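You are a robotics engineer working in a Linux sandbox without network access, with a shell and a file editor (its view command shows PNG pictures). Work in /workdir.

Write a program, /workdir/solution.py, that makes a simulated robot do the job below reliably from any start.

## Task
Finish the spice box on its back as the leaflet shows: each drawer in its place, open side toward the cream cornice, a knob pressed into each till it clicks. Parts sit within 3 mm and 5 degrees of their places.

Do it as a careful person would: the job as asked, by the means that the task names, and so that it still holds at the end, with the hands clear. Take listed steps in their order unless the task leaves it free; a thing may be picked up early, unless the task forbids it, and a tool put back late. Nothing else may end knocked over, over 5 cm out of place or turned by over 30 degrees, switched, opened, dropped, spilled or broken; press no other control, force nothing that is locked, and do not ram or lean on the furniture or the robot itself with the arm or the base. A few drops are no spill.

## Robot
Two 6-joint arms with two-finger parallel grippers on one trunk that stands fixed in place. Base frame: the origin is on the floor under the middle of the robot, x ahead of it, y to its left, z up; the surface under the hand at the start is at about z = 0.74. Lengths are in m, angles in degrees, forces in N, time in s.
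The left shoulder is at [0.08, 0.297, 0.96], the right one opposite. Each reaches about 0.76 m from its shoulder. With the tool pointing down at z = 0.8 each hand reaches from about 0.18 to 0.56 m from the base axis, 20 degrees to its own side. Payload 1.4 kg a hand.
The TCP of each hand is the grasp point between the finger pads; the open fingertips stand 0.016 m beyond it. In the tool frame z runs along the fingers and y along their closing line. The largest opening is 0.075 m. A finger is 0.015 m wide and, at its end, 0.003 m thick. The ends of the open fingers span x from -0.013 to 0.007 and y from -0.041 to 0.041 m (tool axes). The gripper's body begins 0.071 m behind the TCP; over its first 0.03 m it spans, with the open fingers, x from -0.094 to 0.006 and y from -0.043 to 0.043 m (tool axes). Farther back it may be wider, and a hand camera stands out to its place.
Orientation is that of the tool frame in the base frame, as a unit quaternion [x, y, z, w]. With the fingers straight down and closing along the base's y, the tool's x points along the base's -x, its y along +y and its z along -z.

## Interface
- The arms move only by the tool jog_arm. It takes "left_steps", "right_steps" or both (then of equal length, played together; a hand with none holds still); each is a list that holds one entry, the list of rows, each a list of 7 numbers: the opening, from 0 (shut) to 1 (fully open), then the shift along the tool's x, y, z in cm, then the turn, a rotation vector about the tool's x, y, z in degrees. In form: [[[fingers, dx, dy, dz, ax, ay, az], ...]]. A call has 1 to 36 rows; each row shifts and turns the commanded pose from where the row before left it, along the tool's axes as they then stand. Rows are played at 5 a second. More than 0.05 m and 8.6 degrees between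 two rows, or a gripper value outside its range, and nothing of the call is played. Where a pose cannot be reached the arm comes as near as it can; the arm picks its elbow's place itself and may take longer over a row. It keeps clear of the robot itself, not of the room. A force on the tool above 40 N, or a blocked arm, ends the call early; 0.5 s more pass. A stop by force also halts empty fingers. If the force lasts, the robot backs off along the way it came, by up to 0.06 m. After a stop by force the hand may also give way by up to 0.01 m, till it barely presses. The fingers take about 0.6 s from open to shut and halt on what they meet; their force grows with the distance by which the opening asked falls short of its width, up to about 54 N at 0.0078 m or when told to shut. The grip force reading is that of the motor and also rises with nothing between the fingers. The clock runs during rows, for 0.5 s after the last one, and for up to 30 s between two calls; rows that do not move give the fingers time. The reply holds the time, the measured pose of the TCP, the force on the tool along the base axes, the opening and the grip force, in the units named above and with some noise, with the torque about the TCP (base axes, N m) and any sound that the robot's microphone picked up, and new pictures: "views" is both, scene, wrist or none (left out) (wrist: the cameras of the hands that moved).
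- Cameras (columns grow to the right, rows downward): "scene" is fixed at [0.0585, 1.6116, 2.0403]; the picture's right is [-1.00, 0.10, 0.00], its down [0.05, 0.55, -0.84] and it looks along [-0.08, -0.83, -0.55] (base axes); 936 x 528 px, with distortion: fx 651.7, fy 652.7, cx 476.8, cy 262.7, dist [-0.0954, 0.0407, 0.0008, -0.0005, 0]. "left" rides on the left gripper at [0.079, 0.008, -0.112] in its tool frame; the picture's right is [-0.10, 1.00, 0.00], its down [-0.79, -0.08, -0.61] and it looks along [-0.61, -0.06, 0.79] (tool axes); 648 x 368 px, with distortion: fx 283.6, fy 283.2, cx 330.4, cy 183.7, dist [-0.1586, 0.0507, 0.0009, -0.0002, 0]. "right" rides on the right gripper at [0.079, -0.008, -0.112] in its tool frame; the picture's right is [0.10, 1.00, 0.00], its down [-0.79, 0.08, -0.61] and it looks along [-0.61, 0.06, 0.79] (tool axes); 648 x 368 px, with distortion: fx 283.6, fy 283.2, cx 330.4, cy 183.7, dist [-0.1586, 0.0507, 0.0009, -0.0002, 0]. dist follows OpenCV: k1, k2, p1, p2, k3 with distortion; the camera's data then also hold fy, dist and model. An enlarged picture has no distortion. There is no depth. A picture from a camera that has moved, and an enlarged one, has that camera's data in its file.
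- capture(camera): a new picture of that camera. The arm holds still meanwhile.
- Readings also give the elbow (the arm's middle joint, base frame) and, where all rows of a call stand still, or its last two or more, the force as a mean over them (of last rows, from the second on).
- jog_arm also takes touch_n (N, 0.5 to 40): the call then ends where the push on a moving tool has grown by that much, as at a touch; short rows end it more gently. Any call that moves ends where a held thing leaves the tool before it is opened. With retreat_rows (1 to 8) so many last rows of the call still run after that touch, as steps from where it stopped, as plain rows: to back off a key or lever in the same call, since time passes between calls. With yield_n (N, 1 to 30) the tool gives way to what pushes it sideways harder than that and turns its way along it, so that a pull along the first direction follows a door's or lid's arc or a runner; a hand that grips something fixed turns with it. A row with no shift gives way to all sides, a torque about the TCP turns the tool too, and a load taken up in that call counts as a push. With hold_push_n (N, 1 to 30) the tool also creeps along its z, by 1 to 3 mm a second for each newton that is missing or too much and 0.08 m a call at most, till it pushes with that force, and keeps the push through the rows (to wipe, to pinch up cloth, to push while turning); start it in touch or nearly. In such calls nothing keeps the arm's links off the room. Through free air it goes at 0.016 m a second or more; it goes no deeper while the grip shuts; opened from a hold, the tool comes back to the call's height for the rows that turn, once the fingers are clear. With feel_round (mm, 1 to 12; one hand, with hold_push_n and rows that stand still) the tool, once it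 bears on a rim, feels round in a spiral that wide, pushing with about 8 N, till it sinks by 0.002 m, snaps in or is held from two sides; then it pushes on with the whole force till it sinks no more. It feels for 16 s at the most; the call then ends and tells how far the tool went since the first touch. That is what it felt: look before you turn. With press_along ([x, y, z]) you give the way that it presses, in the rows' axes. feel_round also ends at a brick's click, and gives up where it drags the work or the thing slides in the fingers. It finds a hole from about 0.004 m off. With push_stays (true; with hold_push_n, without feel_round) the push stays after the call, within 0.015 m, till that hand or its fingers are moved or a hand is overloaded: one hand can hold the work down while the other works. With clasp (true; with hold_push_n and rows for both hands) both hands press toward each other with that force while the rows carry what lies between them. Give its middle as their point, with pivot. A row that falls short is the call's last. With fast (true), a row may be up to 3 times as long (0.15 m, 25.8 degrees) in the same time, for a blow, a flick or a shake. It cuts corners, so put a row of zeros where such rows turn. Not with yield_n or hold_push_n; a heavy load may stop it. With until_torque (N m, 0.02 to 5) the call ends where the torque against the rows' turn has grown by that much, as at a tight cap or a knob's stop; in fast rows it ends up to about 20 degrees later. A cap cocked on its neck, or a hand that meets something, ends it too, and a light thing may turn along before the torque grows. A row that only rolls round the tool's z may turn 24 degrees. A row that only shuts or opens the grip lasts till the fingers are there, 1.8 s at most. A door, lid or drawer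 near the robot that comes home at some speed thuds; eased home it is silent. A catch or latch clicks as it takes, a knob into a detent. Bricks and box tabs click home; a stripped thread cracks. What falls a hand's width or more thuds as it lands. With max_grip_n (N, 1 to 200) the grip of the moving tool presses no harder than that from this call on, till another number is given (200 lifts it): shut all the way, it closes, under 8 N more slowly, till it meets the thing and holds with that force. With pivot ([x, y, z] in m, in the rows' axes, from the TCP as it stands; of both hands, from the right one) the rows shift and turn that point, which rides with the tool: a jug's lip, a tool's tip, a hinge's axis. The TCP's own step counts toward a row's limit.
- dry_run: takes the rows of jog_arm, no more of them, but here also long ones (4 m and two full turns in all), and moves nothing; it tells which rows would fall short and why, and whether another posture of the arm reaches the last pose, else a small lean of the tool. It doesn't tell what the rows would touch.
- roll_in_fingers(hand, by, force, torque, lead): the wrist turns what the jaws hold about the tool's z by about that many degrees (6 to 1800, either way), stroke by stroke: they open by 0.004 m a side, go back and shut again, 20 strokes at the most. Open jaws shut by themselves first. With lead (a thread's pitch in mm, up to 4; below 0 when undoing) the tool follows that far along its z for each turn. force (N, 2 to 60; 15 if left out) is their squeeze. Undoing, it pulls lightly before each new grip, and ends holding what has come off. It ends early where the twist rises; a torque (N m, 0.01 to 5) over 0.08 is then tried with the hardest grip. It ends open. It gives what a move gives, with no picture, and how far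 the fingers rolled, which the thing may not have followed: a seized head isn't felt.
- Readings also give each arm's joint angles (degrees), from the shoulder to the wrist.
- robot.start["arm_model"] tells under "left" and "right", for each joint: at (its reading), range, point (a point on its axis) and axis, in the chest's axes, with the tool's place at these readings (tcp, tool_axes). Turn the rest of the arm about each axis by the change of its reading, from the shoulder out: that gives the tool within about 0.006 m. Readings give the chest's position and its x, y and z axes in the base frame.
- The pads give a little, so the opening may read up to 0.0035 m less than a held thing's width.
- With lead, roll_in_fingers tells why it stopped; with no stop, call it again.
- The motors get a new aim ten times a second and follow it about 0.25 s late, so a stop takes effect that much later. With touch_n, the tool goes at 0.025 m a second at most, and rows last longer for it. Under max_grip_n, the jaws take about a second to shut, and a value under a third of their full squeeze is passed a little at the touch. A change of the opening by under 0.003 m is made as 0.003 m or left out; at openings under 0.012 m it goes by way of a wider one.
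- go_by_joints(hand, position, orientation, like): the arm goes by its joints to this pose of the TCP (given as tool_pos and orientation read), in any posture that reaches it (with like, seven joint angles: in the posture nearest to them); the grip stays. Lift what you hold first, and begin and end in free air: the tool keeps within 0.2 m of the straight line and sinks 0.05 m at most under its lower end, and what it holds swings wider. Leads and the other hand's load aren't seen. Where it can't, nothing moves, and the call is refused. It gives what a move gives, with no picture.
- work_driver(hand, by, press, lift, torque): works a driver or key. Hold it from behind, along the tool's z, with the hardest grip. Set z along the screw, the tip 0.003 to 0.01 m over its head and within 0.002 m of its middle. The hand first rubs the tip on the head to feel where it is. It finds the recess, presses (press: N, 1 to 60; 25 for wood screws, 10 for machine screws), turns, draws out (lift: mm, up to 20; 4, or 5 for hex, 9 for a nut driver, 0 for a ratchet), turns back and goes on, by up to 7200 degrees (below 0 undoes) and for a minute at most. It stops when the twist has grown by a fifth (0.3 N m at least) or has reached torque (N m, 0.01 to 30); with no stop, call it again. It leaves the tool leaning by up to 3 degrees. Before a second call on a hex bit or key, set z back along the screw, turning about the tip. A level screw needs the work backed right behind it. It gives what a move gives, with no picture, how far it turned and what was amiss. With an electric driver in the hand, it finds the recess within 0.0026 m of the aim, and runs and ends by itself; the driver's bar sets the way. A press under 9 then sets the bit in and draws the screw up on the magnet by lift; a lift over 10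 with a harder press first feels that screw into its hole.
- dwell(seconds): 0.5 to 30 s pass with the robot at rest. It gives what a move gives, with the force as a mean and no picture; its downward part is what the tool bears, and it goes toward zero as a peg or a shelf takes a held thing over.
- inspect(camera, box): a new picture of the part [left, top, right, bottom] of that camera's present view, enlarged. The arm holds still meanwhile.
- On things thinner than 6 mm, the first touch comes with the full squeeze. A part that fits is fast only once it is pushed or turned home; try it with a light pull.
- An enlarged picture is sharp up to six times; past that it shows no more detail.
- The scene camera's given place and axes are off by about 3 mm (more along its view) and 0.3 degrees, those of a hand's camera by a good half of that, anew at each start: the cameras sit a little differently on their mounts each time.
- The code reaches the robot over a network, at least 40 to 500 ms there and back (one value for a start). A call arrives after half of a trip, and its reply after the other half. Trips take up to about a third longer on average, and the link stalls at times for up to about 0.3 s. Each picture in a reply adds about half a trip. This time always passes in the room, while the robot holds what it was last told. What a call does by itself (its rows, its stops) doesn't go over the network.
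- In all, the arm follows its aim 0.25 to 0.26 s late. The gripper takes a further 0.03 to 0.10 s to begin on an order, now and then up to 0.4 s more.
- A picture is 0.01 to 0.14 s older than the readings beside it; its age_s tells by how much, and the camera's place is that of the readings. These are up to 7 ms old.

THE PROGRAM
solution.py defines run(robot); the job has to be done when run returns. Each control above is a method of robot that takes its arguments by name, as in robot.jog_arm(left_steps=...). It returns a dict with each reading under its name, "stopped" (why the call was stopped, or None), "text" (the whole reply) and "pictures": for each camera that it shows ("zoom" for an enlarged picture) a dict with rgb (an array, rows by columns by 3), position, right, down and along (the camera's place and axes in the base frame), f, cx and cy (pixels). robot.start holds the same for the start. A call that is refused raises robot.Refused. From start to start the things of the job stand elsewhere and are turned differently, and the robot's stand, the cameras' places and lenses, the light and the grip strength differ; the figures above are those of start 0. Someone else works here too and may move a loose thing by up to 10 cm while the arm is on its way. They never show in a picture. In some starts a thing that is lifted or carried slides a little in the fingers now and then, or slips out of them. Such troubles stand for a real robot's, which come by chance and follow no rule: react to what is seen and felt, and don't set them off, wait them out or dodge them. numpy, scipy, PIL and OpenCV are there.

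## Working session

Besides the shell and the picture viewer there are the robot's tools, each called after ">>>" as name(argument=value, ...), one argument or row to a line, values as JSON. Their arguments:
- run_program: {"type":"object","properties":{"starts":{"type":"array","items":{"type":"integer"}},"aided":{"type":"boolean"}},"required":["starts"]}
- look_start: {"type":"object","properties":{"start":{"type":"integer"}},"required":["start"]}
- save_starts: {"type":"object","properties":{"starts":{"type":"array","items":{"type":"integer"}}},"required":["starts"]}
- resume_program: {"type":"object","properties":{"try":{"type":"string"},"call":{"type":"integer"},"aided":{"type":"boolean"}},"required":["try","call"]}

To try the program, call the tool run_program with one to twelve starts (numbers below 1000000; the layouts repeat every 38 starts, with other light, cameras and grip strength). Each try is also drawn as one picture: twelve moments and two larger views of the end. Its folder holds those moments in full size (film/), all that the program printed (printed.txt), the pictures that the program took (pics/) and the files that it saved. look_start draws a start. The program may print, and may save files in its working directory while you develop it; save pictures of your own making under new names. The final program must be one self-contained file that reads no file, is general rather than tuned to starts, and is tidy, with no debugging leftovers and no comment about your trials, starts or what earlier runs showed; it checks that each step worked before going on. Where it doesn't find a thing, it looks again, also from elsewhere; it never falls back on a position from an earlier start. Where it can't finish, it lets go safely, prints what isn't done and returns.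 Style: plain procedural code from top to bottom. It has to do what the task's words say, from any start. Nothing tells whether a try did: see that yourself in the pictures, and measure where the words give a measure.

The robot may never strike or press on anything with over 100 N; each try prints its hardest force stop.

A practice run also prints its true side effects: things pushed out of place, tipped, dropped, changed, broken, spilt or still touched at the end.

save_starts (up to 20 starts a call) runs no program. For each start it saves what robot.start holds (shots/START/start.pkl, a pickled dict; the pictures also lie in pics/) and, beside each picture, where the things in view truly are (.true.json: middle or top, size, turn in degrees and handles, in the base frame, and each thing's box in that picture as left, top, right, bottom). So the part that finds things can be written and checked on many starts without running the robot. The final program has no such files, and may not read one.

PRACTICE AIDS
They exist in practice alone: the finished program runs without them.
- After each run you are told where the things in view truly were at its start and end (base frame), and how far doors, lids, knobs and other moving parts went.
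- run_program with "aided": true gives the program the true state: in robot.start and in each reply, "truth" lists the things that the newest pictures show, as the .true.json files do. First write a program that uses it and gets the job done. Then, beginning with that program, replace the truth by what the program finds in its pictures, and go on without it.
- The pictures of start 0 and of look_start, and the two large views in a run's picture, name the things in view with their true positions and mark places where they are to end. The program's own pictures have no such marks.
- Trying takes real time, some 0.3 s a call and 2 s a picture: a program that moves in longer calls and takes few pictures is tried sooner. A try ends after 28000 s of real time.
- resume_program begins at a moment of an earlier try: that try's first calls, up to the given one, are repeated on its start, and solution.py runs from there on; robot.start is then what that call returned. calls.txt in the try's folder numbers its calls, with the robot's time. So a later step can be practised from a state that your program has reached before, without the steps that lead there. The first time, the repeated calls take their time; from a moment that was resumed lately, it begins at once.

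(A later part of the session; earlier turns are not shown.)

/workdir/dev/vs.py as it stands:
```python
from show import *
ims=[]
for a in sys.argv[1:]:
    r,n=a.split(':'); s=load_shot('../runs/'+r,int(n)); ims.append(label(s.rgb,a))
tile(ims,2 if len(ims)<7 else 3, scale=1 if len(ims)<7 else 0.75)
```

```bash
cd /workdir/dev && sed -n 274,302p ../runs/027_start13/log.txt | cut -c1-170; ls ../runs/027_start13/s | sed -n '/046/,/052/p' | tr '\n' ' '; cat pegs.py; python3 pegs.py 027
```

```text
[468] MOVE knob left cost 1.09 to blue [126.79 195.47 -66.41] [27.5 82.5 14.5] tilt 42.0 34.0 True 1268.0
[470]   see knob zoom 3.0 hits 60 share 0.87 [ 1.52 11.85  8.95  1.44 -1.3  -0.94] [126.25 193.75 -65.23]
[470]    lean 64.0 75.0
[473]   settle 1 [-0.13  0.37  0.37 -1.57  0.03 -1.73]
[480]   settle 6 [-0.11  0.13  0.25 -1.45  0.09 -2.1 ]
[481]   take True 19.2 [-0.   -0.01  0.33 -2.3   1.56 -1.22]
[484]   anchor left hits 115 share 0.72 [ 0.04  0.02  0.08 -0.79  0.03 -0.72]
[485]   held knob zoom 4.4 hits 23 share 1.00 of 1 [-0.   -0.   -0.    2.59  0.27  0.83]
[485]   hole 0.96 48 [ 0.07 -0.81  0.01]
[487]   settle 1 [-0.35  0.15  0.17 -0.13 -0.34 -1.65]
[488]   held knob zoom 4.4 hits 23 share 1.00 of 1 [-0.   -0.   -0.    0.21  0.28  0.05]
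[488]   hole 0.96 45 [0.08 0.3  0.01]
[488]   settle 0 [-0.36  0.14  0.17  0.22 -0.28 -1.69]
[490]   peg (0, 0) [-0.43  0.29 -1.  ] [-2.8  0.7  6.2]
[493]   held knob zoom 4.4 hits 22 share 1.00 of 1 [-0.   -0.   -0.   -0.27  0.32  0.17]
[493]   hole 0.76 37 [-0.24  0.01  0.  ]
[496]   settle 2 [-0.18  0.09  0.3   0.38 -0.53 -1.99]
[497]   held knob zoom 4.4 hits 23 share 1.00 of 1 [ 0.   -0.   -0.    0.37 -0.34 -0.24]
[497]   hole 0.98 46 [ 0.32 -0.38  0.  ]
[498]   settle 1 [-0.17  0.14  0.36  0.29 -0.61 -1.71]
[500]   peg (1.8, 0) [ 0.32 -1.32 -0.62] [-2.5  2.4  7.5]
[503]   held knob zoom 4.4 hits 23 share 1.00 of 1 [-0.   -0.   -0.   -0.34  0.09  0.22]
[503]   hole 0.94 45 [ 0.76 -0.64  0.05]
[508]   settle 4 [-0.08  0.42  0.28  0.01  1.01 -3.38]
[509]   held knob zoom 4.4 hits 23 share 1.00 of 1 [-0.   -0.   -0.    0.08 -0.35 -0.04]
[509]   hole 1.00 45 [ 0.36  1.54 -0.01]
[513]   settle 4 [-0.12  0.25  0.07  0.56  0.52 -0.99]
[515]   peg (-1.8, 0) [-0.47  1.35 -0.89] [-5.3  0.2  6.3]
[519]   anchor left hits 132 share 0.73 [-0.02 -0.    0.03 -0.14 -0.42  0.34]
0046.pkl 0048.pkl 0050.pkl 0052.pkl 0468.pkl 0470.pkl 0484.pkl 0485.pkl 0488.pkl 0493.pkl 0497.pkl 0503.pkl 0509.pkl 0519.pkl 0520.pkl 1046.pkl 1051.pkl 1057.pkl 1063.pkl 1069.pkl 1078.pkl 1081.pkl 1089.pkl 1094.pkl 1101.pkl 1107.pkl import re,sys,glob
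for f in sorted(glob.glob(f'/workdir/runs/{sys.argv[1]}_start*/log.txt')):
    out=[];cur=None
    for l in open(f):
        m=re.match(r'\[(\d+)\] MOVE knob (\w+) cost ([\d.]+) to (\w+).*tilt ([\d.]+) ([\d.]+)',l)
        if m:
            cur=dict(call=m[1],arm=m[2][0],to=m[4],tilt=m[6],pegs=[],hole=None,hits=None); out.append(cur)
        m=re.search(r'held knob zoom \S+ hits (\d+)',l)
        if m and cur: cur['hits']=m[1]
        m=re.search(r'hole (\d\.\d+) (\d+)',l)
        if m and cur: cur['hole']=int(m[2])
        m=re.search(r'peg \(.*?\) \[(.*?)\]',l)
        if m and cur: cur['pegs'].append((cur['hole'],float(m[1].split()[2])))
    print(f.split('/')[-2])
    for c in out:
        if c['pegs']: print('  ',c['call'],c['arm'],c['to'],c['tilt'],'hits',c['hits'],' '.join(f"{h}:{'OK' if d<-5.5 else round(d,1)}" for h,d in c['pegs']))
027_start11
   394 l yellow 46.0 hits 84 70:OK
   432 r blue 47.0 hits 80 57:OK
   470 l cream 62.0 hits 31 27:0.2 29:-0.8 35:OK
   545 r green 56.0 hits 77 60:OK
   587 l teal 33.0 hits 23 44:OK
   626 l orange 46.0 hits 74 75:OK
   660 l purple 64.0 hits 73 85:OK
027_start13
   421 l teal 46.0 hits 81 66:OK
   468 l blue 34.0 hits 24 45:-1.0 46:-0.6 45:-0.9 45:-0.9 37:-0.8 29:-1.5 44:-1.5 46:-0.8
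   595 l blue 28.0 hits 32 44:-0.3 32:-0.3 31:-1.0 27:-1.3 31:-0.1 26:-1.5 32:-0.9 32:-0.8
   729 l blue 28.0 hits 31 27:-0.3 30:0.5 31:0.1 31:-0.3 42:0.0 31:-0.1 32:-1.1 31:-0.2
   863 l blue 28.0 hits 32 40:-0.3 42:0.1 33:-0.2 32:-0.3 45:-0.6 33:0.2 32:-0.4 33:-0.2
   985 l blue 28.0 hits 32 31:-0.7 32:-0.5 32:-0.2 31:-0.8 31:-0.2 26:-0.1 32:-1.4 32:-0.5
027_start16
   365 r yellow 57.0 hits 30 17:OK
   410 l blue 56.0 hits 78 63:OK
   451 l purple 46.0 hits 25 53:-0.5 43:-0.3 45:OK
   508 l teal 52.0 hits 61 49:-1.2 45:-1.3 35:OK
   558 l green 46.0 hits 75 74:OK
   598 l orange 52.0 hits 23 47:OK
   638 l cream 40.0 hits 32 61:-0.6 58:OK
027_start2
   438 l blue 70.0 hits 61 0:OK
   484 r yellow 49.0 hits 20 31:OK
   532 r green 64.0 hits 79 53:OK
   581 r teal 60.0 hits 77 86:OK
   616 l purple 52.0 hits 23 49:OK
   659 r orange 43.0 hits 69 76:-2.2 83:-1.9 88:OK
   740 r cream 46.0 hits 72 88:OK
027_start21
   443 l blue 29.0 hits 33 47:-0.3 51:-0.1 49:-0.7 48:-0.3 50:-1.0 45:-1.2 47:-0.3 53:OK
   567 r yellow 35.0 hits 22 38:OK
   627 r teal 46.0 hits 82 50:OK
   670 r green 44.0 hits 75 71:OK
   711 r cream 45.0 hits 72 96:OK
   762 r orange 28.0 hits 32 32:OK
027_start42
   324 r yellow 64.0 hits 31 17:OK
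   367 r blue 54.0 hits 26 18:OK
   408 l green 44.0 hits 83 72:OK
   472 l teal 46.0 hits 78 49:OK
   533 r purple 64.0 hits 80 51:OK
   593 r orange 46.0 hits 81 85:OK
   657 r cream 40.0 hits 33 29:OK
027_start6
   648 r teal 58.0 hits 75 93:OK
   691 r green 46.0 hits 73 74:OK
   818 r yellow 28.0 hits 33 54:-3.1 55:-2.5 31:OK
   899 r blue 28.0 hits 33 38:-1.4 43:-1.3 42:-0.9 24:OK
   987 r purple 46.0 hits 82 72:OK
   1021 r cream 45.0 hits 75 93:OK
027_start9
   408 r blue 46.0 hits 79 67:OK
   448 l teal 36.0 hits 36 49:OK
   495 r green 45.0 hits 74 63:OK
   532 r yellow 62.0 hits 32 15:OK
   570 r cream 52.0 hits 73 95:OK
   632 r orange 28.0 hits 27 18:-1.1 30:-1.1 19:-1.5 25:-1.9 33:-1.9 27:OK
   734 r purple 52.0 hits 83 81:OK
```

```bash
cd /workdir/dev && python3 vs.py 027_start13:470 027_start13:484 027_start13:488 027_start13:497 027_start13:616 027_start13:622 2>&1 | tail -n 1;  ls ../runs/027_start13/s | sed -n '/0595/,/0640/p' | tr '\n' ' '; sed -n 343,357p ../runs/027_start13/log.txt | cut -c1-150
```

```text
FileNotFoundError: [Errno 2] No such file or directory: '../runs/027_start13/s/0616.pkl'
0595.pkl 0597.pkl 0611.pkl 0612.pkl 0618.pkl 0627.pkl 0631.pkl 0638.pkl 0643.pkl 0653.pkl 0654.pkl 0659.pkl 0668.pkl 0674.pkl 0683.pkl 0687.pkl 0696.pkl 0702.pkl 0708.pkl 0714.pkl 0723.pkl 0729.pkl 0731.pkl 0748.pkl 0749.pkl 0755.pkl 0763.pkl 0768.pkl 0775.pkl 0781.pkl 0791.pkl 0792.pkl 0797.pkl 0803.pkl 0809.pkl 0816.pkl 0822.pkl 0831.pkl 0837.pkl 0845.pkl 0850.pkl 0857.pkl 0863.pkl 0865.pkl 0878.pkl 0879.pkl 0884.pkl 0891.pkl 0894.pkl 0903.pkl 0908.pkl 0918.pkl 0919.pkl 0923.pkl 0928.pkl 0933.pkl 0940.pkl 0946.pkl 0955.pkl 0960.pkl 0965.pkl 0970.pkl 0977.pkl 0985.pkl 0987.pkl 1000.pkl 1001.pkl 1007.pkl 1012.pkl 1017.pkl 1026.pkl 1031.pkl 1041.pkl 1042.pkl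 1046.pkl 1051.pkl 1057.pkl 1063.pkl 1069.pkl 1078.pkl 1081.pkl 1089.pkl 1094.pkl 1101.pkl 1107.pkl [595] MOVE knob left cost 1.06 to blue [ 73.9  329.93 -64.85] [27.5 82.5 14.5] tilt 48.0 28.0 True 1634.2
[597]   see knob zoom 3.2 hits 66 share 0.96 [ 0.25  3.98 -0.03  0.37  0.13  1.71] [ 72.32 330.   -64.08]
[597]    lean 72.0 75.0
[603]   settle 4 [ 0.05  0.39  0.56 -2.35  0.43 -1.66]
[607]   settle 3 [-0.08  0.12  0.39 -0.71 -0.2  -0.77]
[608]   take True 19.2 [ 0.25 -0.19  0.33 -1.62  0.35 -0.01]
[611]   anchor left hits 119 share 0.69 [-0.02  0.01  0.01 -0.03 -0.29 -0.26]
[612]   held knob zoom 4.5 hits 32 share 1.00 of 1 [-0.   -0.    0.   -0.03  0.2   1.57]
[612]   hole 0.97 34 [0.26 0.38 0.02]
[617]   settle 4 [-0.39  0.18  0.5   0.96  1.74 -3.15]
[618]   held knob zoom 4.4 hits 31 share 0.97 of 1 [-0.   -0.    0.    0.22  0.23 -0.06]
[618]   hole 1.00 44 [0.28 0.22 0.03]
[622]   settle 4 [-0.3   0.48  0.32  0.19  0.56 -0.88]
[624]   peg (0, 0) [-0.33 -0.49 -0.3 ] [0.1 1.5 7.5]
[627]   held knob zoom 4.4 hits 32 share 1.00 of 1 [-0.   -0.    0.    0.38  1.42 -0.23]
```

```bash
cd /workdir/dev && python3 vs.py 027_start13:597 027_start13:611 027_start13:618 027_start13:497 027_start13:627 027_start13:638; python3 - <<'E'
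import pickle,numpy as np
for n in (597,611,612,618,627,631,638,643,654,659):
    d=pickle.load(open(f'../runs/027_start13/s/{n:04d}.pkl','rb'))
    print(n,[ (t['centre'],t['yaw'],t['tilt'],t['foot_top_z']) for t in d['truth'] if 'knob' in t['name'] and t['centre'][1]>0.02 or 'blue' in t['name']], round(d['opening']*1000,1))
E
```

```text
597 [([0.493, 0.054, 0.79], -90.0, 0, [0.755, 0.825]), ([0.544, 0.3, 0.758], 26.0, 76, [0.742, 0.773]), ([0.292, 0.038, 0.758], -101.0, 76, [0.742, 0.773])] 75.0
611 [([0.493, 0.054, 0.79], -90.0, 0, [0.755, 0.825]), ([0.495, 0.057, 0.851], 90.0, 9, [0.834, 0.868]), ([0.292, 0.038, 0.758], -101.0, 76, [0.742, 0.773])] 19.2
612 [([0.493, 0.054, 0.79], -90.0, 0, [0.755, 0.825]), ([0.495, 0.057, 0.851], 90.0, 9, [0.834, 0.868]), ([0.292, 0.038, 0.758], -101.0, 76, [0.742, 0.773])] 19.2
618 [([0.493, 0.054, 0.79], -90.0, 0, [0.755, 0.825]), ([0.495, 0.051, 0.846], 89.0, 10, [0.829, 0.863]), ([0.292, 0.038, 0.758], -101.0, 76, [0.742, 0.773])] 19.2
627 [([0.493, 0.054, 0.79], -90.0, 0, [0.755, 0.825]), ([0.496, 0.053, 0.852], 89.0, 9, [0.835, 0.869]), ([0.292, 0.038, 0.758], -101.0, 76, [0.742, 0.773])] 19.2
631 [([0.493, 0.054, 0.79], -90.0, 0, [0.755, 0.825]), ([0.498, 0.052, 0.846], 90.0, 10, [0.829, 0.863]), ([0.292, 0.038, 0.758], -101.0, 76, [0.742, 0.773])] 19.2
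638 [([0.493, 0.054, 0.79], -90.0, 0, [0.755, 0.825]), ([0.494, 0.053, 0.849], 90.0, 9, [0.832, 0.866]), ([0.292, 0.038, 0.758], -101.0, 76, [0.742, 0.773])] 19.2
643 [([0.493, 0.054, 0.79], -90.0, 0, [0.755, 0.825]), ([0.496, 0.054, 0.845], 89.0, 9, [0.828, 0.862]), ([0.292, 0.038, 0.758], -101.0, 76, [0.742, 0.773])] 19.2
654 [([0.493, 0.054, 0.79], -90.0, 0, [0.755, 0.825]), ([0.496, 0.057, 0.849], 90.0, 8, [0.832, 0.866]), ([0.292, 0.038, 0.758], -101.0, 76, [0.742, 0.773])] 19.2
659 [([0.493, 0.054, 0.79], -90.0, 0, [0.755, 0.825]), ([0.495, 0.054, 0.844], 89.0, 8, [0.827, 0.861]), ([0.292, 0.038, 0.758], -101.0, 76, [0.742, 0.773])] 19.2
```

View /workdir/v/a.png

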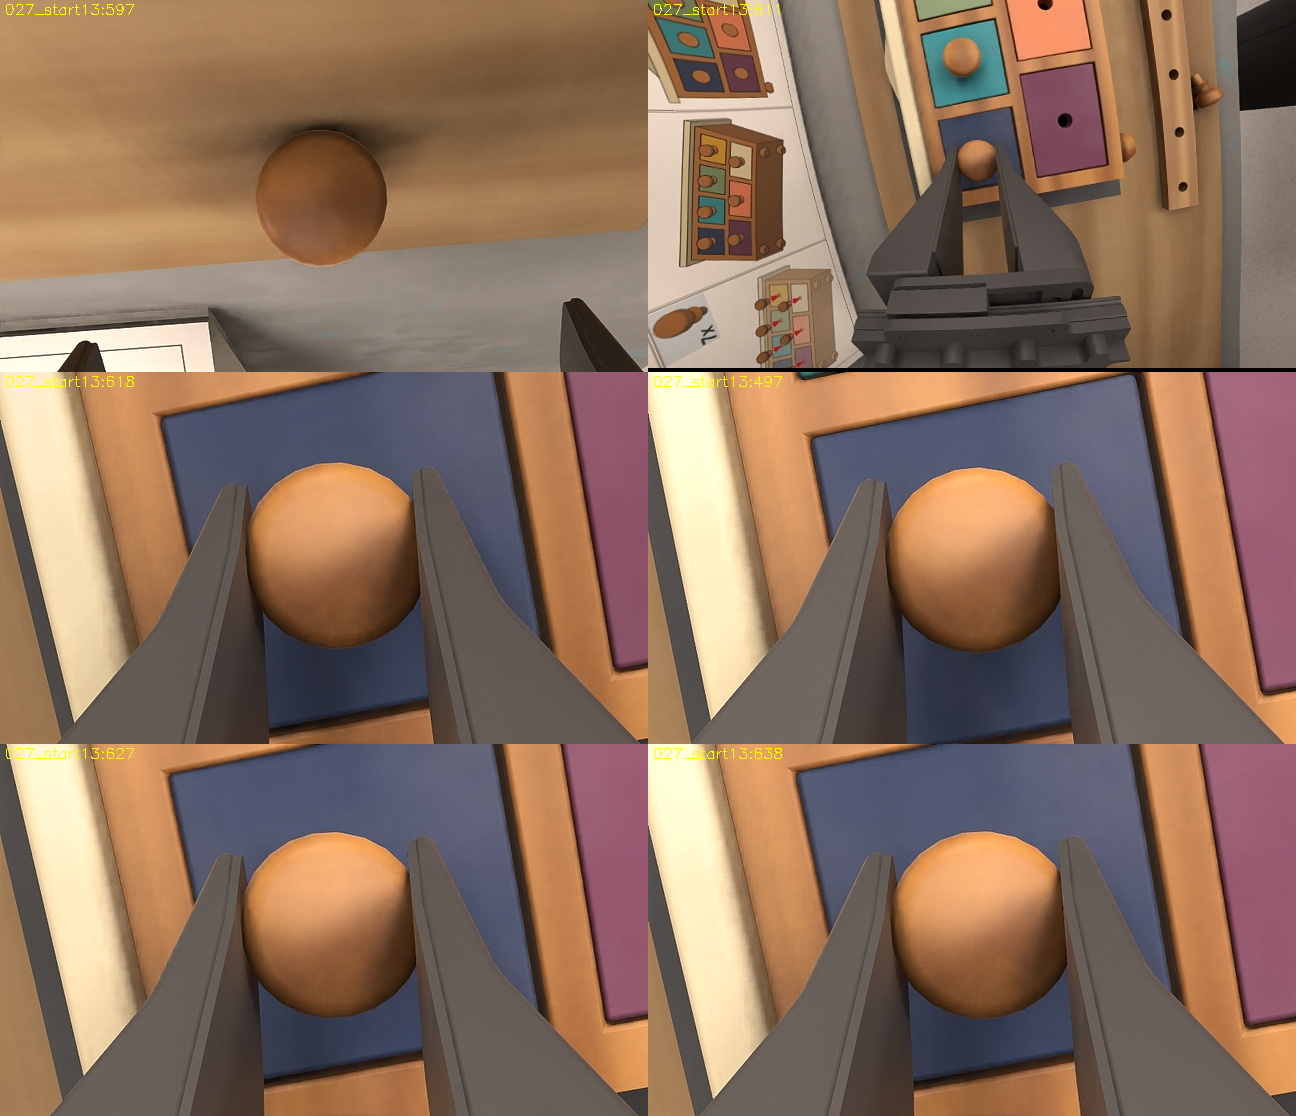

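```bash
cd /workdir/dev && grep leaflet ../runs/027_start6/log.txt; sed -n 223,251p ../runs/027_start6/log.txt | cut -c1-150;  sed -n 293,330p ../runs/027_start6/log.txt | cut -c1-150; python3 vs.py 027_start6:376 027_start6:379 027_start6:406 027_start6:417 027_start6:554 027_start6:558
```

```text
[72]   leaflet 0.07258515438791048 [  0.     0.   128.   210.43 -72.   -85.  ]
[376]   see orange zoom 1.8 hits 131 share 0.75 [ 0.25 -0.05  1.03 -1.81  0.08 -1.14] [154.33 261.06  -8.93]
[376]   sides orange [ 0.76 -1.75]
[376] MOVE orange left cost 1.53 to orange [154.33 261.06  -8.93] [-27.5   0.   20. ] tilt 26.0 36.0 True 933.9
[379]   see orange zoom 1.3 hits 95 share 0.70 [ 0.45 -0.15 -0.42  1.3   2.03  1.9 ] [156.98 261.85  -7.6 ]
[385]   settle 4 [0.67 0.73 0.56 3.9  7.93 0.13]
[385]   take False 75.0 [  0.37  -0.9    0.59 -10.4  -11.51 -17.57]
[387] MOVE orange left cost 2.13 to orange [156.98 261.85  -7.6 ] [-27.5   0.   20. ] tilt 27.0 36.0 True 959.4
[389]   see orange zoom 1.3 hits 94 share 0.78 [ 0.5  -0.08  0.64  1.26 -1.12 -0.52] [157.14 260.19  -8.17]
[395]   settle 4 [ 0.56  0.42  0.37  3.98  6.45 -0.5 ]
[402]   settle 6 [ -1.46   6.08  -0.44 -11.09   0.58  -7.27]
[402]   take False 75.0 [ -4.34  -3.97   2.18 -11.07   4.69  -3.  ]
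[404] MOVE orange left cost 2.21 to orange [157.14 260.19  -8.17] [-27.5   0.   20. ] tilt 50.0 60.0 True 984.9
[406]   see orange zoom 1.3 hits 81 share 0.84 [-0.24 -0.12 -2.86  1.1  -2.61 -1.15] [156.16 257.47  -9.15]
[412]   settle 4 [ 0.76  0.31  0.38  3.67  8.43 -2.57]
[412]   take False 75.0 [  0.61  -0.67   0.01 -19.36 -12.09 -12.64]
[414] MOVE orange right cost 1.44 to orange [156.16 257.47  -9.15] [-27.5   0.   16. ] tilt 29.0 36.0 True 1000.5
[417]   see orange zoom 1.2 hits 86 share 0.77 [-0.69  0.34 -0.17  3.29  4.68  2.98] [162.23 258.85  -7.45]
[417] MOVE orange left cost 2.68 to None [162.23 258.85  -7.45] [-10.4  220.93  -6.  ] tilt 32.0 40.0 True 1011.5
[420]   see orange zoom 1.3 hits 63 share 0.90 [ 0.68  0.38  0.5  -3.51 -4.63 -1.85] [156.27 257.65  -7.94]
[420] MOVE orange right cost 1.51 to orange [156.27 257.65  -7.94] [-27.5   0.   16. ] tilt 29.0 36.0 True 1027.7
[423]   see orange zoom 1.2 hits 109 share 0.88 [-0.65 -0.39 -0.66  3.27  0.51 -0.59] [158.87 255.92  -9.17]
[429]   settle 4 [ -3.7    4.85  -0.16 -13.5  -12.25 -43.  ]
[429]   take False 60.0 [  0.47  -5.89  -1.56 -44.47   9.24 -48.76]
[431] MOVE orange left cost 2.66 to None [158.87 255.92  -9.17] [-10.4  220.93  -6.  ] tilt 32.0 40.0 True 1060.8
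[434]   see orange zoom 1.3 hits 61 share 0.87 [ 0.77  0.31  0.67 -3.49 -0.75  0.3 ] [155.9  257.66  -8.16]
[440]   settle 4 [ 0.55 -0.41  1.17  9.76  4.5   4.43]
[440]   take False 60.0 [ -0.72  -0.47   1.05   0.48  -7.47 -19.2 ]
[442] MOVE orange right cost 2.05 to orange [155.9  257.66  -8.16] [-27.5   0.   16. ] tilt 29.0 36.0 True 1089.4
[445]   see orange zoom 1.2 hits 94 share 0.87 [-0.84 -0.25 -0.6   4.    5.56  2.49] [162.95 259.25  -7.21]
[529]   see orange zoom 1.3 hits 103 share 0.76 [ 1.08 -0.11  0.36 -2.38 -2.1   0.5 ] [157.26 257.29  -7.57]
[535]   settle 4 [ 0.08 -0.12  0.65  5.28  5.83  0.51]
[542]   settle 6 [ 0.14  6.4   0.67 -7.26 10.9  -5.38]
[542]   take False 75.0 [ -3.01  -4.84   2.98 -12.62  -4.68   1.5 ]
[544] MOVE orange left cost 2.81 to orange [157.26 257.29  -7.57] [-27.5   0.   20. ] tilt 50.0 60.0 True 1340.6
[546]   see orange zoom 1.2 hits 27 share 0.27 [ 3.18 -0.   -7.7   1.28 -2.13 -0.31] [156.78 254.85  -7.79]
[546]   LOST orange
[548]   anchor left hits 234 share 0.73 [ 0.07  0.02 -0.16 -0.61 -0.76 -0.46]
[550]   anchor left hits 60 share 0.92 [-0.02 -0.04 -0.06  1.05 -0.27  0.7 ]
[552]   anchor left hits 5 share 1.00 [-0.   -0.   -0.   -0.   -0.02  0.01]
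[552]   found orange 0.55 [177.27 264.6  -51.46] tint [0.24 0.  ]
[554]   see orange zoom 1.9 hits 115 share 0.91 [-0.63 -0.31 -0.83 -0.09  0.84  2.89] [215.09 262.18 -51.58]
[554]   sides orange [ 0.  -0.8]
[556]   see orange zoom 1.8 hits 108 share 0.69 [ 0.21  0.81 -0.24  0.92  0.46 -1.6 ] [213.44 261.36 -52.05]
[556]   sides orange [ 0.8 -0.8]
[556] MOVE orange left cost 2.74 to None [213.44 261.36 -52.05] [-17.25 303.47 -44.  ] tilt 30.0 30.0 True 1381.2
[556]   tight route 0.010735679268836978 0.024264320731163025
[558]   see orange zoom 1.3 hits 79 share 0.73 [ 0.22 -0.6   0.43  0.06  1.19 -0.39] [213.07 261.31 -53.24]
[564]   settle 4 [-0.06 -0.89  0.79  7.67  5.87  4.32]
[564]   take False 60.0 [  0.4    0.89   0.68  -2.99  -6.21 -18.96]
[566] MOVE orange left cost 3.34 to None [213.07 261.31 -53.24] [-17.25 303.47 -44.  ] tilt 30.0 30.0 True 1403.7
[566]   tight route 0.023632971420884136 0.011367028579115868
[568]   see orange zoom 1.2 hits 81 share 0.77 [-0.07  4.32 -0.15  6.47 -0.68  5.04] [217.67 254.53 -52.51]
[568] RESULT orange False 1409.3
[568] DUMP d568
[568] MOVE orange left cost 3.34 to None [217.67 254.53 -52.51] [-17.25 303.47 -44.  ] tilt 30.0 30.0 True 1409.3
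[570]   see orange zoom 1.2 hits 67 share 0.87 [ 0.33  0.11  0.03 -0.41 -0.92  0.74] [218.45 254.83 -51.57]
[576]   settle 4 [  1.57   6.34   0.83 -12.76  12.52 -19.55]
[576]   take False 60.0 [  0.98  -6.5    0.36 -32.78 -10.32 -27.78]
[578] MOVE orange left cost 3.94 to None [218.45 254.83 -51.57] [-17.25 303.47 -44.  ] tilt 31.0 30.0 True 1428.8
[580]   see orange zoom 1.3 hits 82 share 0.77 [-0.12  0.85  0.01  2.19  0.25 -4.07] [214.12 253.24 -51.9 ]
[586]   settle 4 [-0.39 -1.2   0.11  9.41  1.91  6.32]
[586]   take False 60.0 [ -0.11   1.25   0.2   -0.59  -3.33 -18.13]
[588] MOVE orange left cost 4.54 to None [214.12 253.24 -51.9 ] [-17.25 303.47 -44.  ] tilt 31.0 30.0 True 1448.5
[590]   see orange zoom 1.2 hits 76 share 0.70 [-0.12  2.9  -0.12  4.93  0.48  1.24] [214.58 248.17 -52.37]
[590] MOVE orange left cost 4.54 to None [214.58 248.17 -52.37] [-17.25 303.47 -44.  ] tilt 30.0 30.0 True 1455.1
[592]   see orange zoom 1.2 hits 66 share 0.64 [ 0.62  0.42 -0.1  -1.71 -0.61  2.72] [217.58 249.28 -51.72]
[598]   settle 4 [ 1.04  0.99  0.23  0.87  5.72 -7.37]
```

View /workdir/v/a.png

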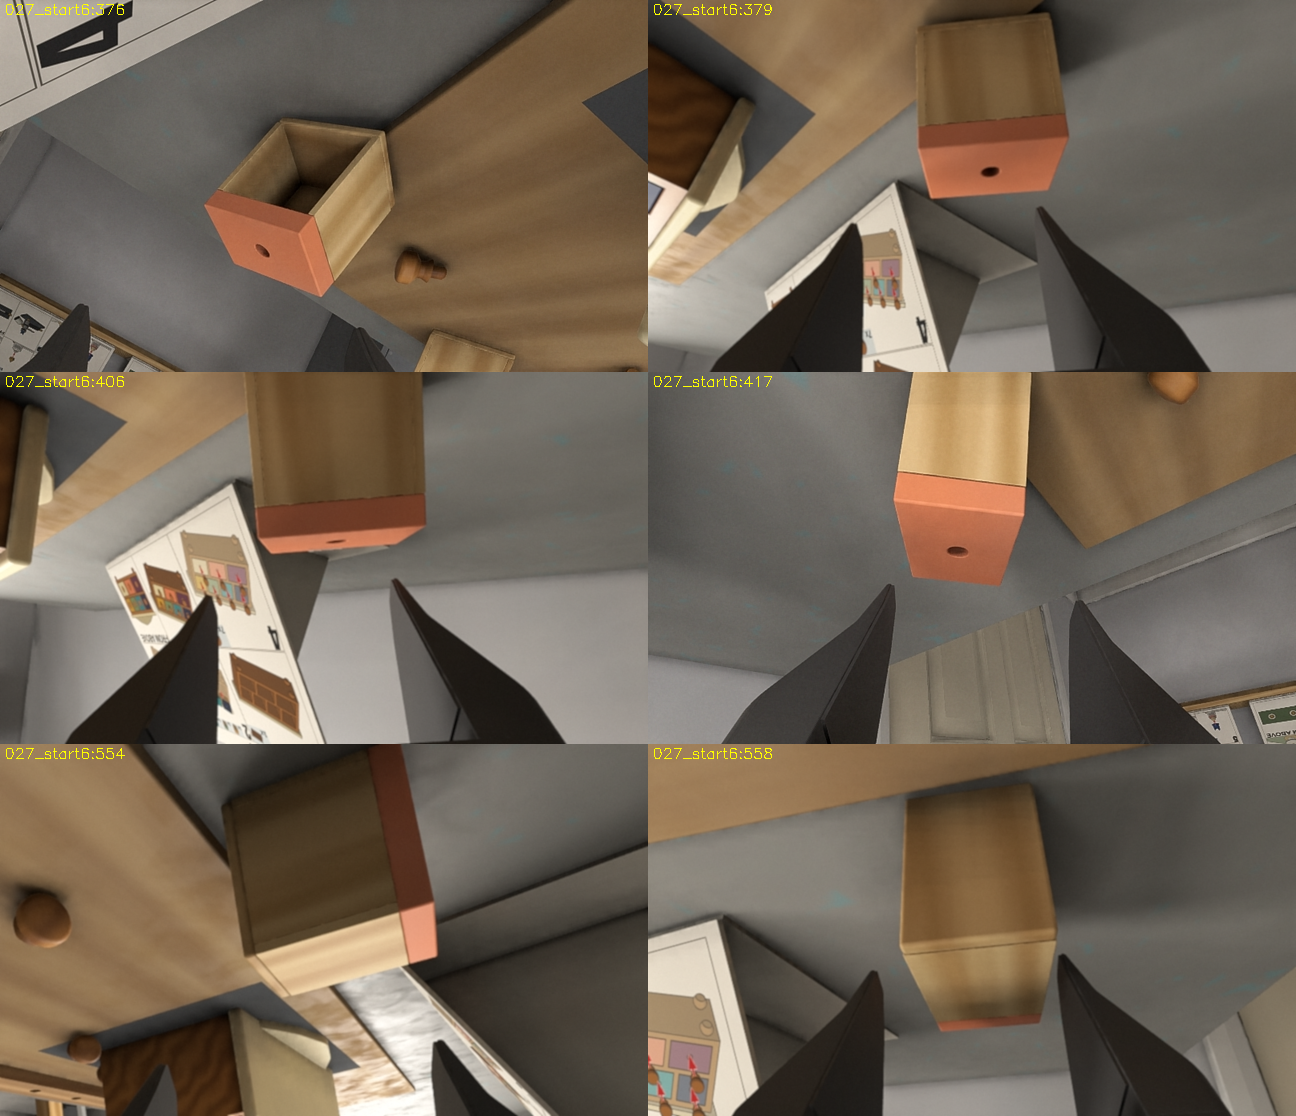

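```bash
cd /workdir && cat src/p4_plan.py
```

```text
# ---------------------------------------------------------------- choosing an arm, a grasp and a way

def pointing(heading, tilt, side=0.0):
    """A tool that points down, leaning by a tilt toward a heading; all in degrees."""
    return turn("z", np.multiply(heading, DEG)) @ turn("y", np.pi - np.multiply(tilt, DEG)) @ turn("x", side * DEG)


def is_upright(frame):
    return bool(frame[2, 2] > 0.7)


def drawer_grasps(drawer):
    """Grasps on the front plate, or on the foot of a drawer that has fallen on its front.

    A grasp has the tool's pose in the thing's frame, the width held, the opening before it and a cost.
    """
    grasps, ends = [], [np.eye(4)] + [UPSIDE_DOWN] * bool(drawer.pose[2, 2] < -0.7)
    tilts = (-52, -40, -28, -14, 0, 12, 24, 36, 48, 60)
    tilts += () if is_upright(drawer.pose) else (-120, -105, -90, -75, 75, 90, 105, 120)
    for end, heading, tilt in itertools.product(ends, (0, 90, 180, 270), tilts):
        on_walls = heading % 180 == 0
        width, depth = 2 * drawer.shape.plate[1, int(on_walls)], (10 if on_walls else 7) * MM
        cost = 0.15 * (width > 50 * MM) + 0.25 * (min(abs(tilt), 60) / 50) ** 2 + 0.15 * (tilt < -20)
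        if on_walls or end is ends[0]:
            grasps.append(SimpleNamespace(pose=end @ shift(-depth * UP) @ pointing(heading, tilt) @ shift(-PAD),
                                          width=width, opening=min(width + 14 * MM, FULL_OPENING),
                                          square=end is ends[0], cost=cost))
    return grasps


def square_grasps(frame):
    """Grasps on a lying knob's head that are square to its axis. Only those can put it into a hole."""
    level, grasps = inverse(frame) @ levelled(frame), []
    for heading, tilt, roll, high in itertools.product((0, 180), range(-36, 52, 6), (0, -14, 14), (0, 2.5 * MM)):
        tool = turn("z", roll * DEG) @ level @ pointing(heading, tilt) @ shift(-PAD - high * UP)
        grasps += [SimpleNamespace(pose=tool, width=21 * MM, opening=opening * MM, square=True,
                                   cost=0.1 * (roll != 0) + 0.15 * (high > 0) + 0.15 * (opening < 30))
                   for opening in (34, 27)]
    return grasps


def rough_grasps(job, frame, count):
    """Grasps from any side that serve to lay a knob down somewhere else."""
    level = inverse(frame) @ levelled(frame)
    heading, tilt, side, high, aside = job.random.uniform((0, -42, -34, -1, -4), (360, 62, 34, 5, 4), (count, 5)).T
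    across = abs(np.sin(heading * DEG))
    tools = (level @ shift(np.outer(across, (7 * MM, 0, 0))) @ pointing(heading, tilt, side)
             @ shift(np.c_[aside, 0 * high, -high] * MM - PAD))
    costs = 0.4 + 0.2 * across + (side / 36) ** 2 + np.maximum(high, 0) ** 2 * (1 + across) / 30 + (aside / 7) ** 2
    return [SimpleNamespace(pose=tool, width=21 * MM, opening=(27 + 5 * wide) * MM, square=False, cost=cost)
            for tool, wide, cost in zip(tools, np.round(3 * across), costs)]


def strain(job, arm, tools, opening, lift):
    """What it costs to work at each pose and to lift from it; infinite where that cannot be done."""
    joints, slack = joints_for(arm, tools)
    able = np.nonzero((slack > 2.5 * DEG) & (abs(joints[:, 0]) < 85 * DEG) & (joints[:, 1] > -45 * DEG))[0]
    tips, rest = hand_points(opening)
    able = able[headroom(job.heights[0], tools[able], tips) > 0]
    able = able[headroom(job.heights[2], tools[able], rest) > MM]
    joints, slack, places = joints[able], slack[able], tools[able]
    room = beam_room(arm, joints, np.vstack([tips, rest]))
    for height in {min(lift, 22 * MM), lift}:
        above = raised(arm, places, height, tips)
        postures, spare = joints_for(arm, above)
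        slack, near = np.minimum(slack, spare + 2 * DEG), room < 60 * MM
        room[near] = np.minimum(beam_room(arm, postures[near], np.vstack([tips, rest])), room[near])
        room[near] *= headroom(job.heights[2], above[near], rest) > MM
    cost = np.full(len(tools), np.inf)
    cost[able] = (0.3 * np.clip(1 - slack / (15 * DEG), 0, 1) ** 2
                  + 1.4 * (headroom(job.heights[2], places, tips) < 0.3 * MM)
                  + 1.4 * (headroom(job.heights[6], places, rest) < 2 * MM)
                  + 0.2 * (headroom(job.heights[6], places, tips) < 0)
                  + 0.3 * np.clip(1 - headroom(job.heights[12], places, rest) / (12 * MM), 0, 1)
                  + 0.8 * np.clip(1 - room / (22 * MM), 0, 1)
                  + 0.4 * np.clip(1 - joints[:, 2] / (65 * DEG), 0, 1)
                  + 0.05 * (joints[:, 4] ** 2 + 0.3 * joints[:, 5] ** 2))
    cost[able[(slack < 2.5 * DEG) | (room < 5 * MM)]] = np.inf
    return cost


def strains(job, holds, frames, lift):
    """The strain of each hold (an arm and a grasp) on a thing at each of its poses."""
    table = np.empty((len(holds), len(frames)))
    for arm, opening in itertools.product(job.arms, {grasp.opening for _, grasp in holds}):
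        rows = [k for k, hold in enumerate(holds) if hold[0] is arm and hold[1].opening == opening]
        if rows:
            tools = frames @ np.array([holds[k][1].pose for k in rows])[:, None]
            table[rows] = strain(job, arm, tools.reshape(-1, 4, 4), opening, lift).reshape(len(rows), -1)
    return table


def cell_pose(drawer):
    return shift(np.r_[CELLS[drawer.name], 0] * MM)


def goals_for(job, thing):
    """The poses at which the hand lets go of a thing for good, what each costs, and the drawer that it is about."""
    if thing.shape is not KNOB:
        return shift(np.array([16, 20, 25, 30])[:, None] * MM * UP) @ cell_pose(thing), [0, 0.05, 0.3, 0.6], [thing] * 4
    spins = shift(KNOB_SEAT * UP) @ turn("z", np.arange(0, 360, 12) * DEG)
    bare = [drawer for drawer in job.drawers if drawer.done and drawer.knob is None for _ in spins]
    return (np.array([shift(drawer.pose[:3, 3]) @ spins[k % len(spins)] for k, drawer in enumerate(bare)]),
            [0.25 * (drawer.shape is WIDE) for drawer in bare], bare)


def resting_places(job, shape, frame):
    """Poses on free spots of the board at which to set down a thing that now has a pose, and what each costs."""
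    spots = carried(job.board, lattice((-0.15, -0.36, BOARD), (0.1, 0.36, BOARD), 0.028))
    radius = 28 * MM if shape is KNOB else length(shape.plate[1]) + 2 * MM if is_upright(frame) else 48 * MM
    disc = np.vstack([circle(np.zeros(3), r, 20)[:, :3] for r in np.arange(radius, 0, -10 * MM)])
    spots = spots[headroom(job.heights[6], shift(spots), disc) > -MM]
    costs = 0.15 * (headroom(job.heights[12], shift(spots), disc * 1.3) < -MM)
    for hunch in job.hunches[:6]:
        costs += 2 * (length((spots - hunch[:3, 3])[:, :2]) < radius + 25 * MM)
    order = np.argsort(7 * costs + job.random.uniform(0, 0.9, len(spots)) + 2 * abs(spots[:, 1]))[:45]
    spots, headings = np.repeat(spots[order], 15, 0), np.tile(np.arange(15) * 24 * DEG, len(order))
    if shape is KNOB:
        return lying_knob(job, spots, headings), np.repeat(costs[order], 15)
    seats, axis = [shift(-DRAWER_FOOT)], abs(frame[2, :2]).argmax()
    ups = [] if is_upright(frame) else [np.sign(frame[2, axis]) * np.eye(3)[axis]] if frame[2, 2] > -0.7 else \
        [(1, 0, 0), (-1, 0, 0)]
    for up in ups:
        level = twist(np.r_[np.cross(up, UP) * np.pi / 2, 0, 0, 0]) @ shift(-shape.middle)
        seats.append(shift(-carried(level, shape.solids[0])[:, 2].min() * UP) @ level)
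    frames = np.concatenate([shift(spots) @ turn("z", headings) @ seat for seat in seats])
    return frames, np.tile(np.repeat(costs[order], 15), len(seats))


def plan_move(job, thing):
    """The first move of the cheapest way to a thing's place: at once, or set down and grasped anew on the way."""
    if thing.shape is KNOB:
        if abs(thing.pose[2, 2]) > 0.85:
            return None
        thing.pose = thing.pose @ turn("z", np.arctan2(thing.pose[2, 1], thing.pose[2, 0]))
        grasps = square_grasps(thing.pose) + rough_grasps(job, thing.pose, 30000)
        if not 0.1 < thing.pose[2, 2] < 0.4:
            grasps += square_grasps(lying_knob(job, np.zeros(3), 0))
    else:
        grasps = drawer_grasps(thing)
    map_room(job, without=thing)
    holds = list(itertools.product(job.arms, grasps))
    own = np.array([1 + grasp.cost for _, grasp in holds])
    goals, goal_costs, drawers = goals_for(job, thing)
    taking = strains(job, holds, thing.pose[None], 40 * MM)[:, 0]
    for arm, tool in thing.failed:
        misses = untwist(inverse(tool) @ thing.pose @ np.array([grasp.pose for _, grasp in holds]))
        taking += 0.6 * np.array([a is arm for a, _ in holds]) * (length(misses[:, :3]) < 20 * DEG)
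    kept = np.nonzero(np.isfinite(taking) | [grasp.square for _, grasp in holds])[0]
    holds, own, taking = [holds[k] for k in kept], own[kept], taking[kept]
    giving = np.full((len(holds), len(goals)), np.inf)
    able = [k for k, (_, grasp) in enumerate(holds) if grasp.square
            and (thing.shape is not KNOB or grasp.pose[2, 2] < -0.1)]
    giving[able] = strains(job, [holds[k] for k in able], goals, (35 if thing.shape is KNOB else 72) * MM) + goal_costs
    if thing.shape is KNOB:
        camera_heights = np.array([(grasp.pose @ arm.mount)[2, 3] for arm, grasp in holds])
        giving += 0.25 * (np.clip(1 - camera_heights / (28 * MM), 0, 3) ** 2 / 2)[:, None]
    best = (own + taking + giving.min(1)).argmin()
    cost, end = (own + taking + giving.min(1))[best], giving[best].argmin()
    move = SimpleNamespace(hold=holds[best], target=goals[end], drawer=drawers[end], cost=cost)
    if cost > 2.3:
        useful = np.union1d(*(np.argsort(costs)[:min(np.isfinite(costs).sum(), 70)]
                              for costs in (own + taking, own + giving.min(1))))
        useful = useful if thing.shape is KNOB else np.arange(len(holds))
        places, place_costs = resting_places(job, thing.shape, thing.pose)
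        resting = strains(job, [holds[k] for k in useful], places, 50 * MM) + place_costs
        onward = giving.min(1)[useful]
        for _ in range(2):
            remaining = (resting + (own[useful] + onward)[:, None]).min(0, initial=np.inf)
            onward = np.minimum(onward, (resting + remaining).min(1, initial=np.inf))
        ways = resting + remaining + (own + taking)[useful, None]
        if ways.min(initial=np.inf) < cost:
            best, end = np.unravel_index(ways.argmin(), ways.shape)
            move = SimpleNamespace(hold=holds[useful[best]], target=places[end], drawer=None, cost=ways.min())
    map_room(job)
    return move if np.isfinite(move.cost) else None


def any_way(job, count):
    """Tools that lean by up to 60 degrees and are turned any way."""
    heading, lean, spin = job.random.uniform(0, (2 * np.pi, 1.1, 2 * np.pi), (count, 3)).T
    return turn("z", heading) @ turn("y", np.pi - lean ** 0.5) @ turn("z", spin)


def plan_nudge(job, thing):
    """An arm and the poses between which its shut fingers push a thing to where it is easier to grasp."""
    centre, tools, options = middle(thing), any_way(job, 2500), []
    skin = carried(thing.pose, thing.shape.skin) - centre
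    floor = centre[2] + skin[:, 2].min()
    height = 0.6 * (centre[2] - floor) + 7 * MM * (thing.shape is KNOB and thing.pose[2, 2] < -0.85)
    ways = circle(np.zeros(3), 1, 16)[:, :3]
    backs = centre * (1, 1, 0) + (floor + height) * UP + ways * ((skin @ ways.T).min(0)[:, None] - 9 * MM)
    starts = [[strain(job, arm, shift(back) @ tools @ shift(-FINGERTIP), 0, 30 * MM) for arm in job.arms]
              for back in backs]
    map_room(job, without=thing)
    for way, back, costs in zip(ways, backs, starts):
        path = centre + np.outer((15, 30, 45), way * MM)
        now, then = carried(inverse(job.board), np.array([centre, path[-1]]))[:, :2]
        inward = abs(then) < np.maximum(abs(now), (0.18 if now[0] < 0 else 0.12, 0.38)) + 2 * MM
        if not inward.all() or headroom(job.heights[2], shift(path), skin * (0.5, 0.5, 1)).min() < -4 * MM:
            continue
        ease = sum(np.isfinite(strain(job, arm, shift(path[-1]) @ tools[:800] @ shift(-PAD), opening, 30 * MM)).sum()
                   * share for arm in job.arms for opening, share in ((0, 0.2), (34 * MM, 1)))
        for arm, cost in zip(job.arms, costs):
            able = np.argsort(cost)[:min(np.isfinite(cost).sum(), 150)]
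            poses = shift(back + np.outer((0, 25, 50), way * MM))[:, None] @ tools[able] @ shift(-FINGERTIP)
            cost = cost[able] + sum(strain(job, arm, later, 0, 30 * MM) for later in poses[1:])
            cost += 0.5 * abs(tools[able, :3, 1] @ way) - np.log(1 + ease) + job.random.uniform(0, 0.4)
            options += [(cost.min(), arm, poses[::2, cost.argmin()])] if np.isfinite(cost).any() else []
    map_room(job)
    return min(options, key=lambda option: option[0])[1:] if options else None
```

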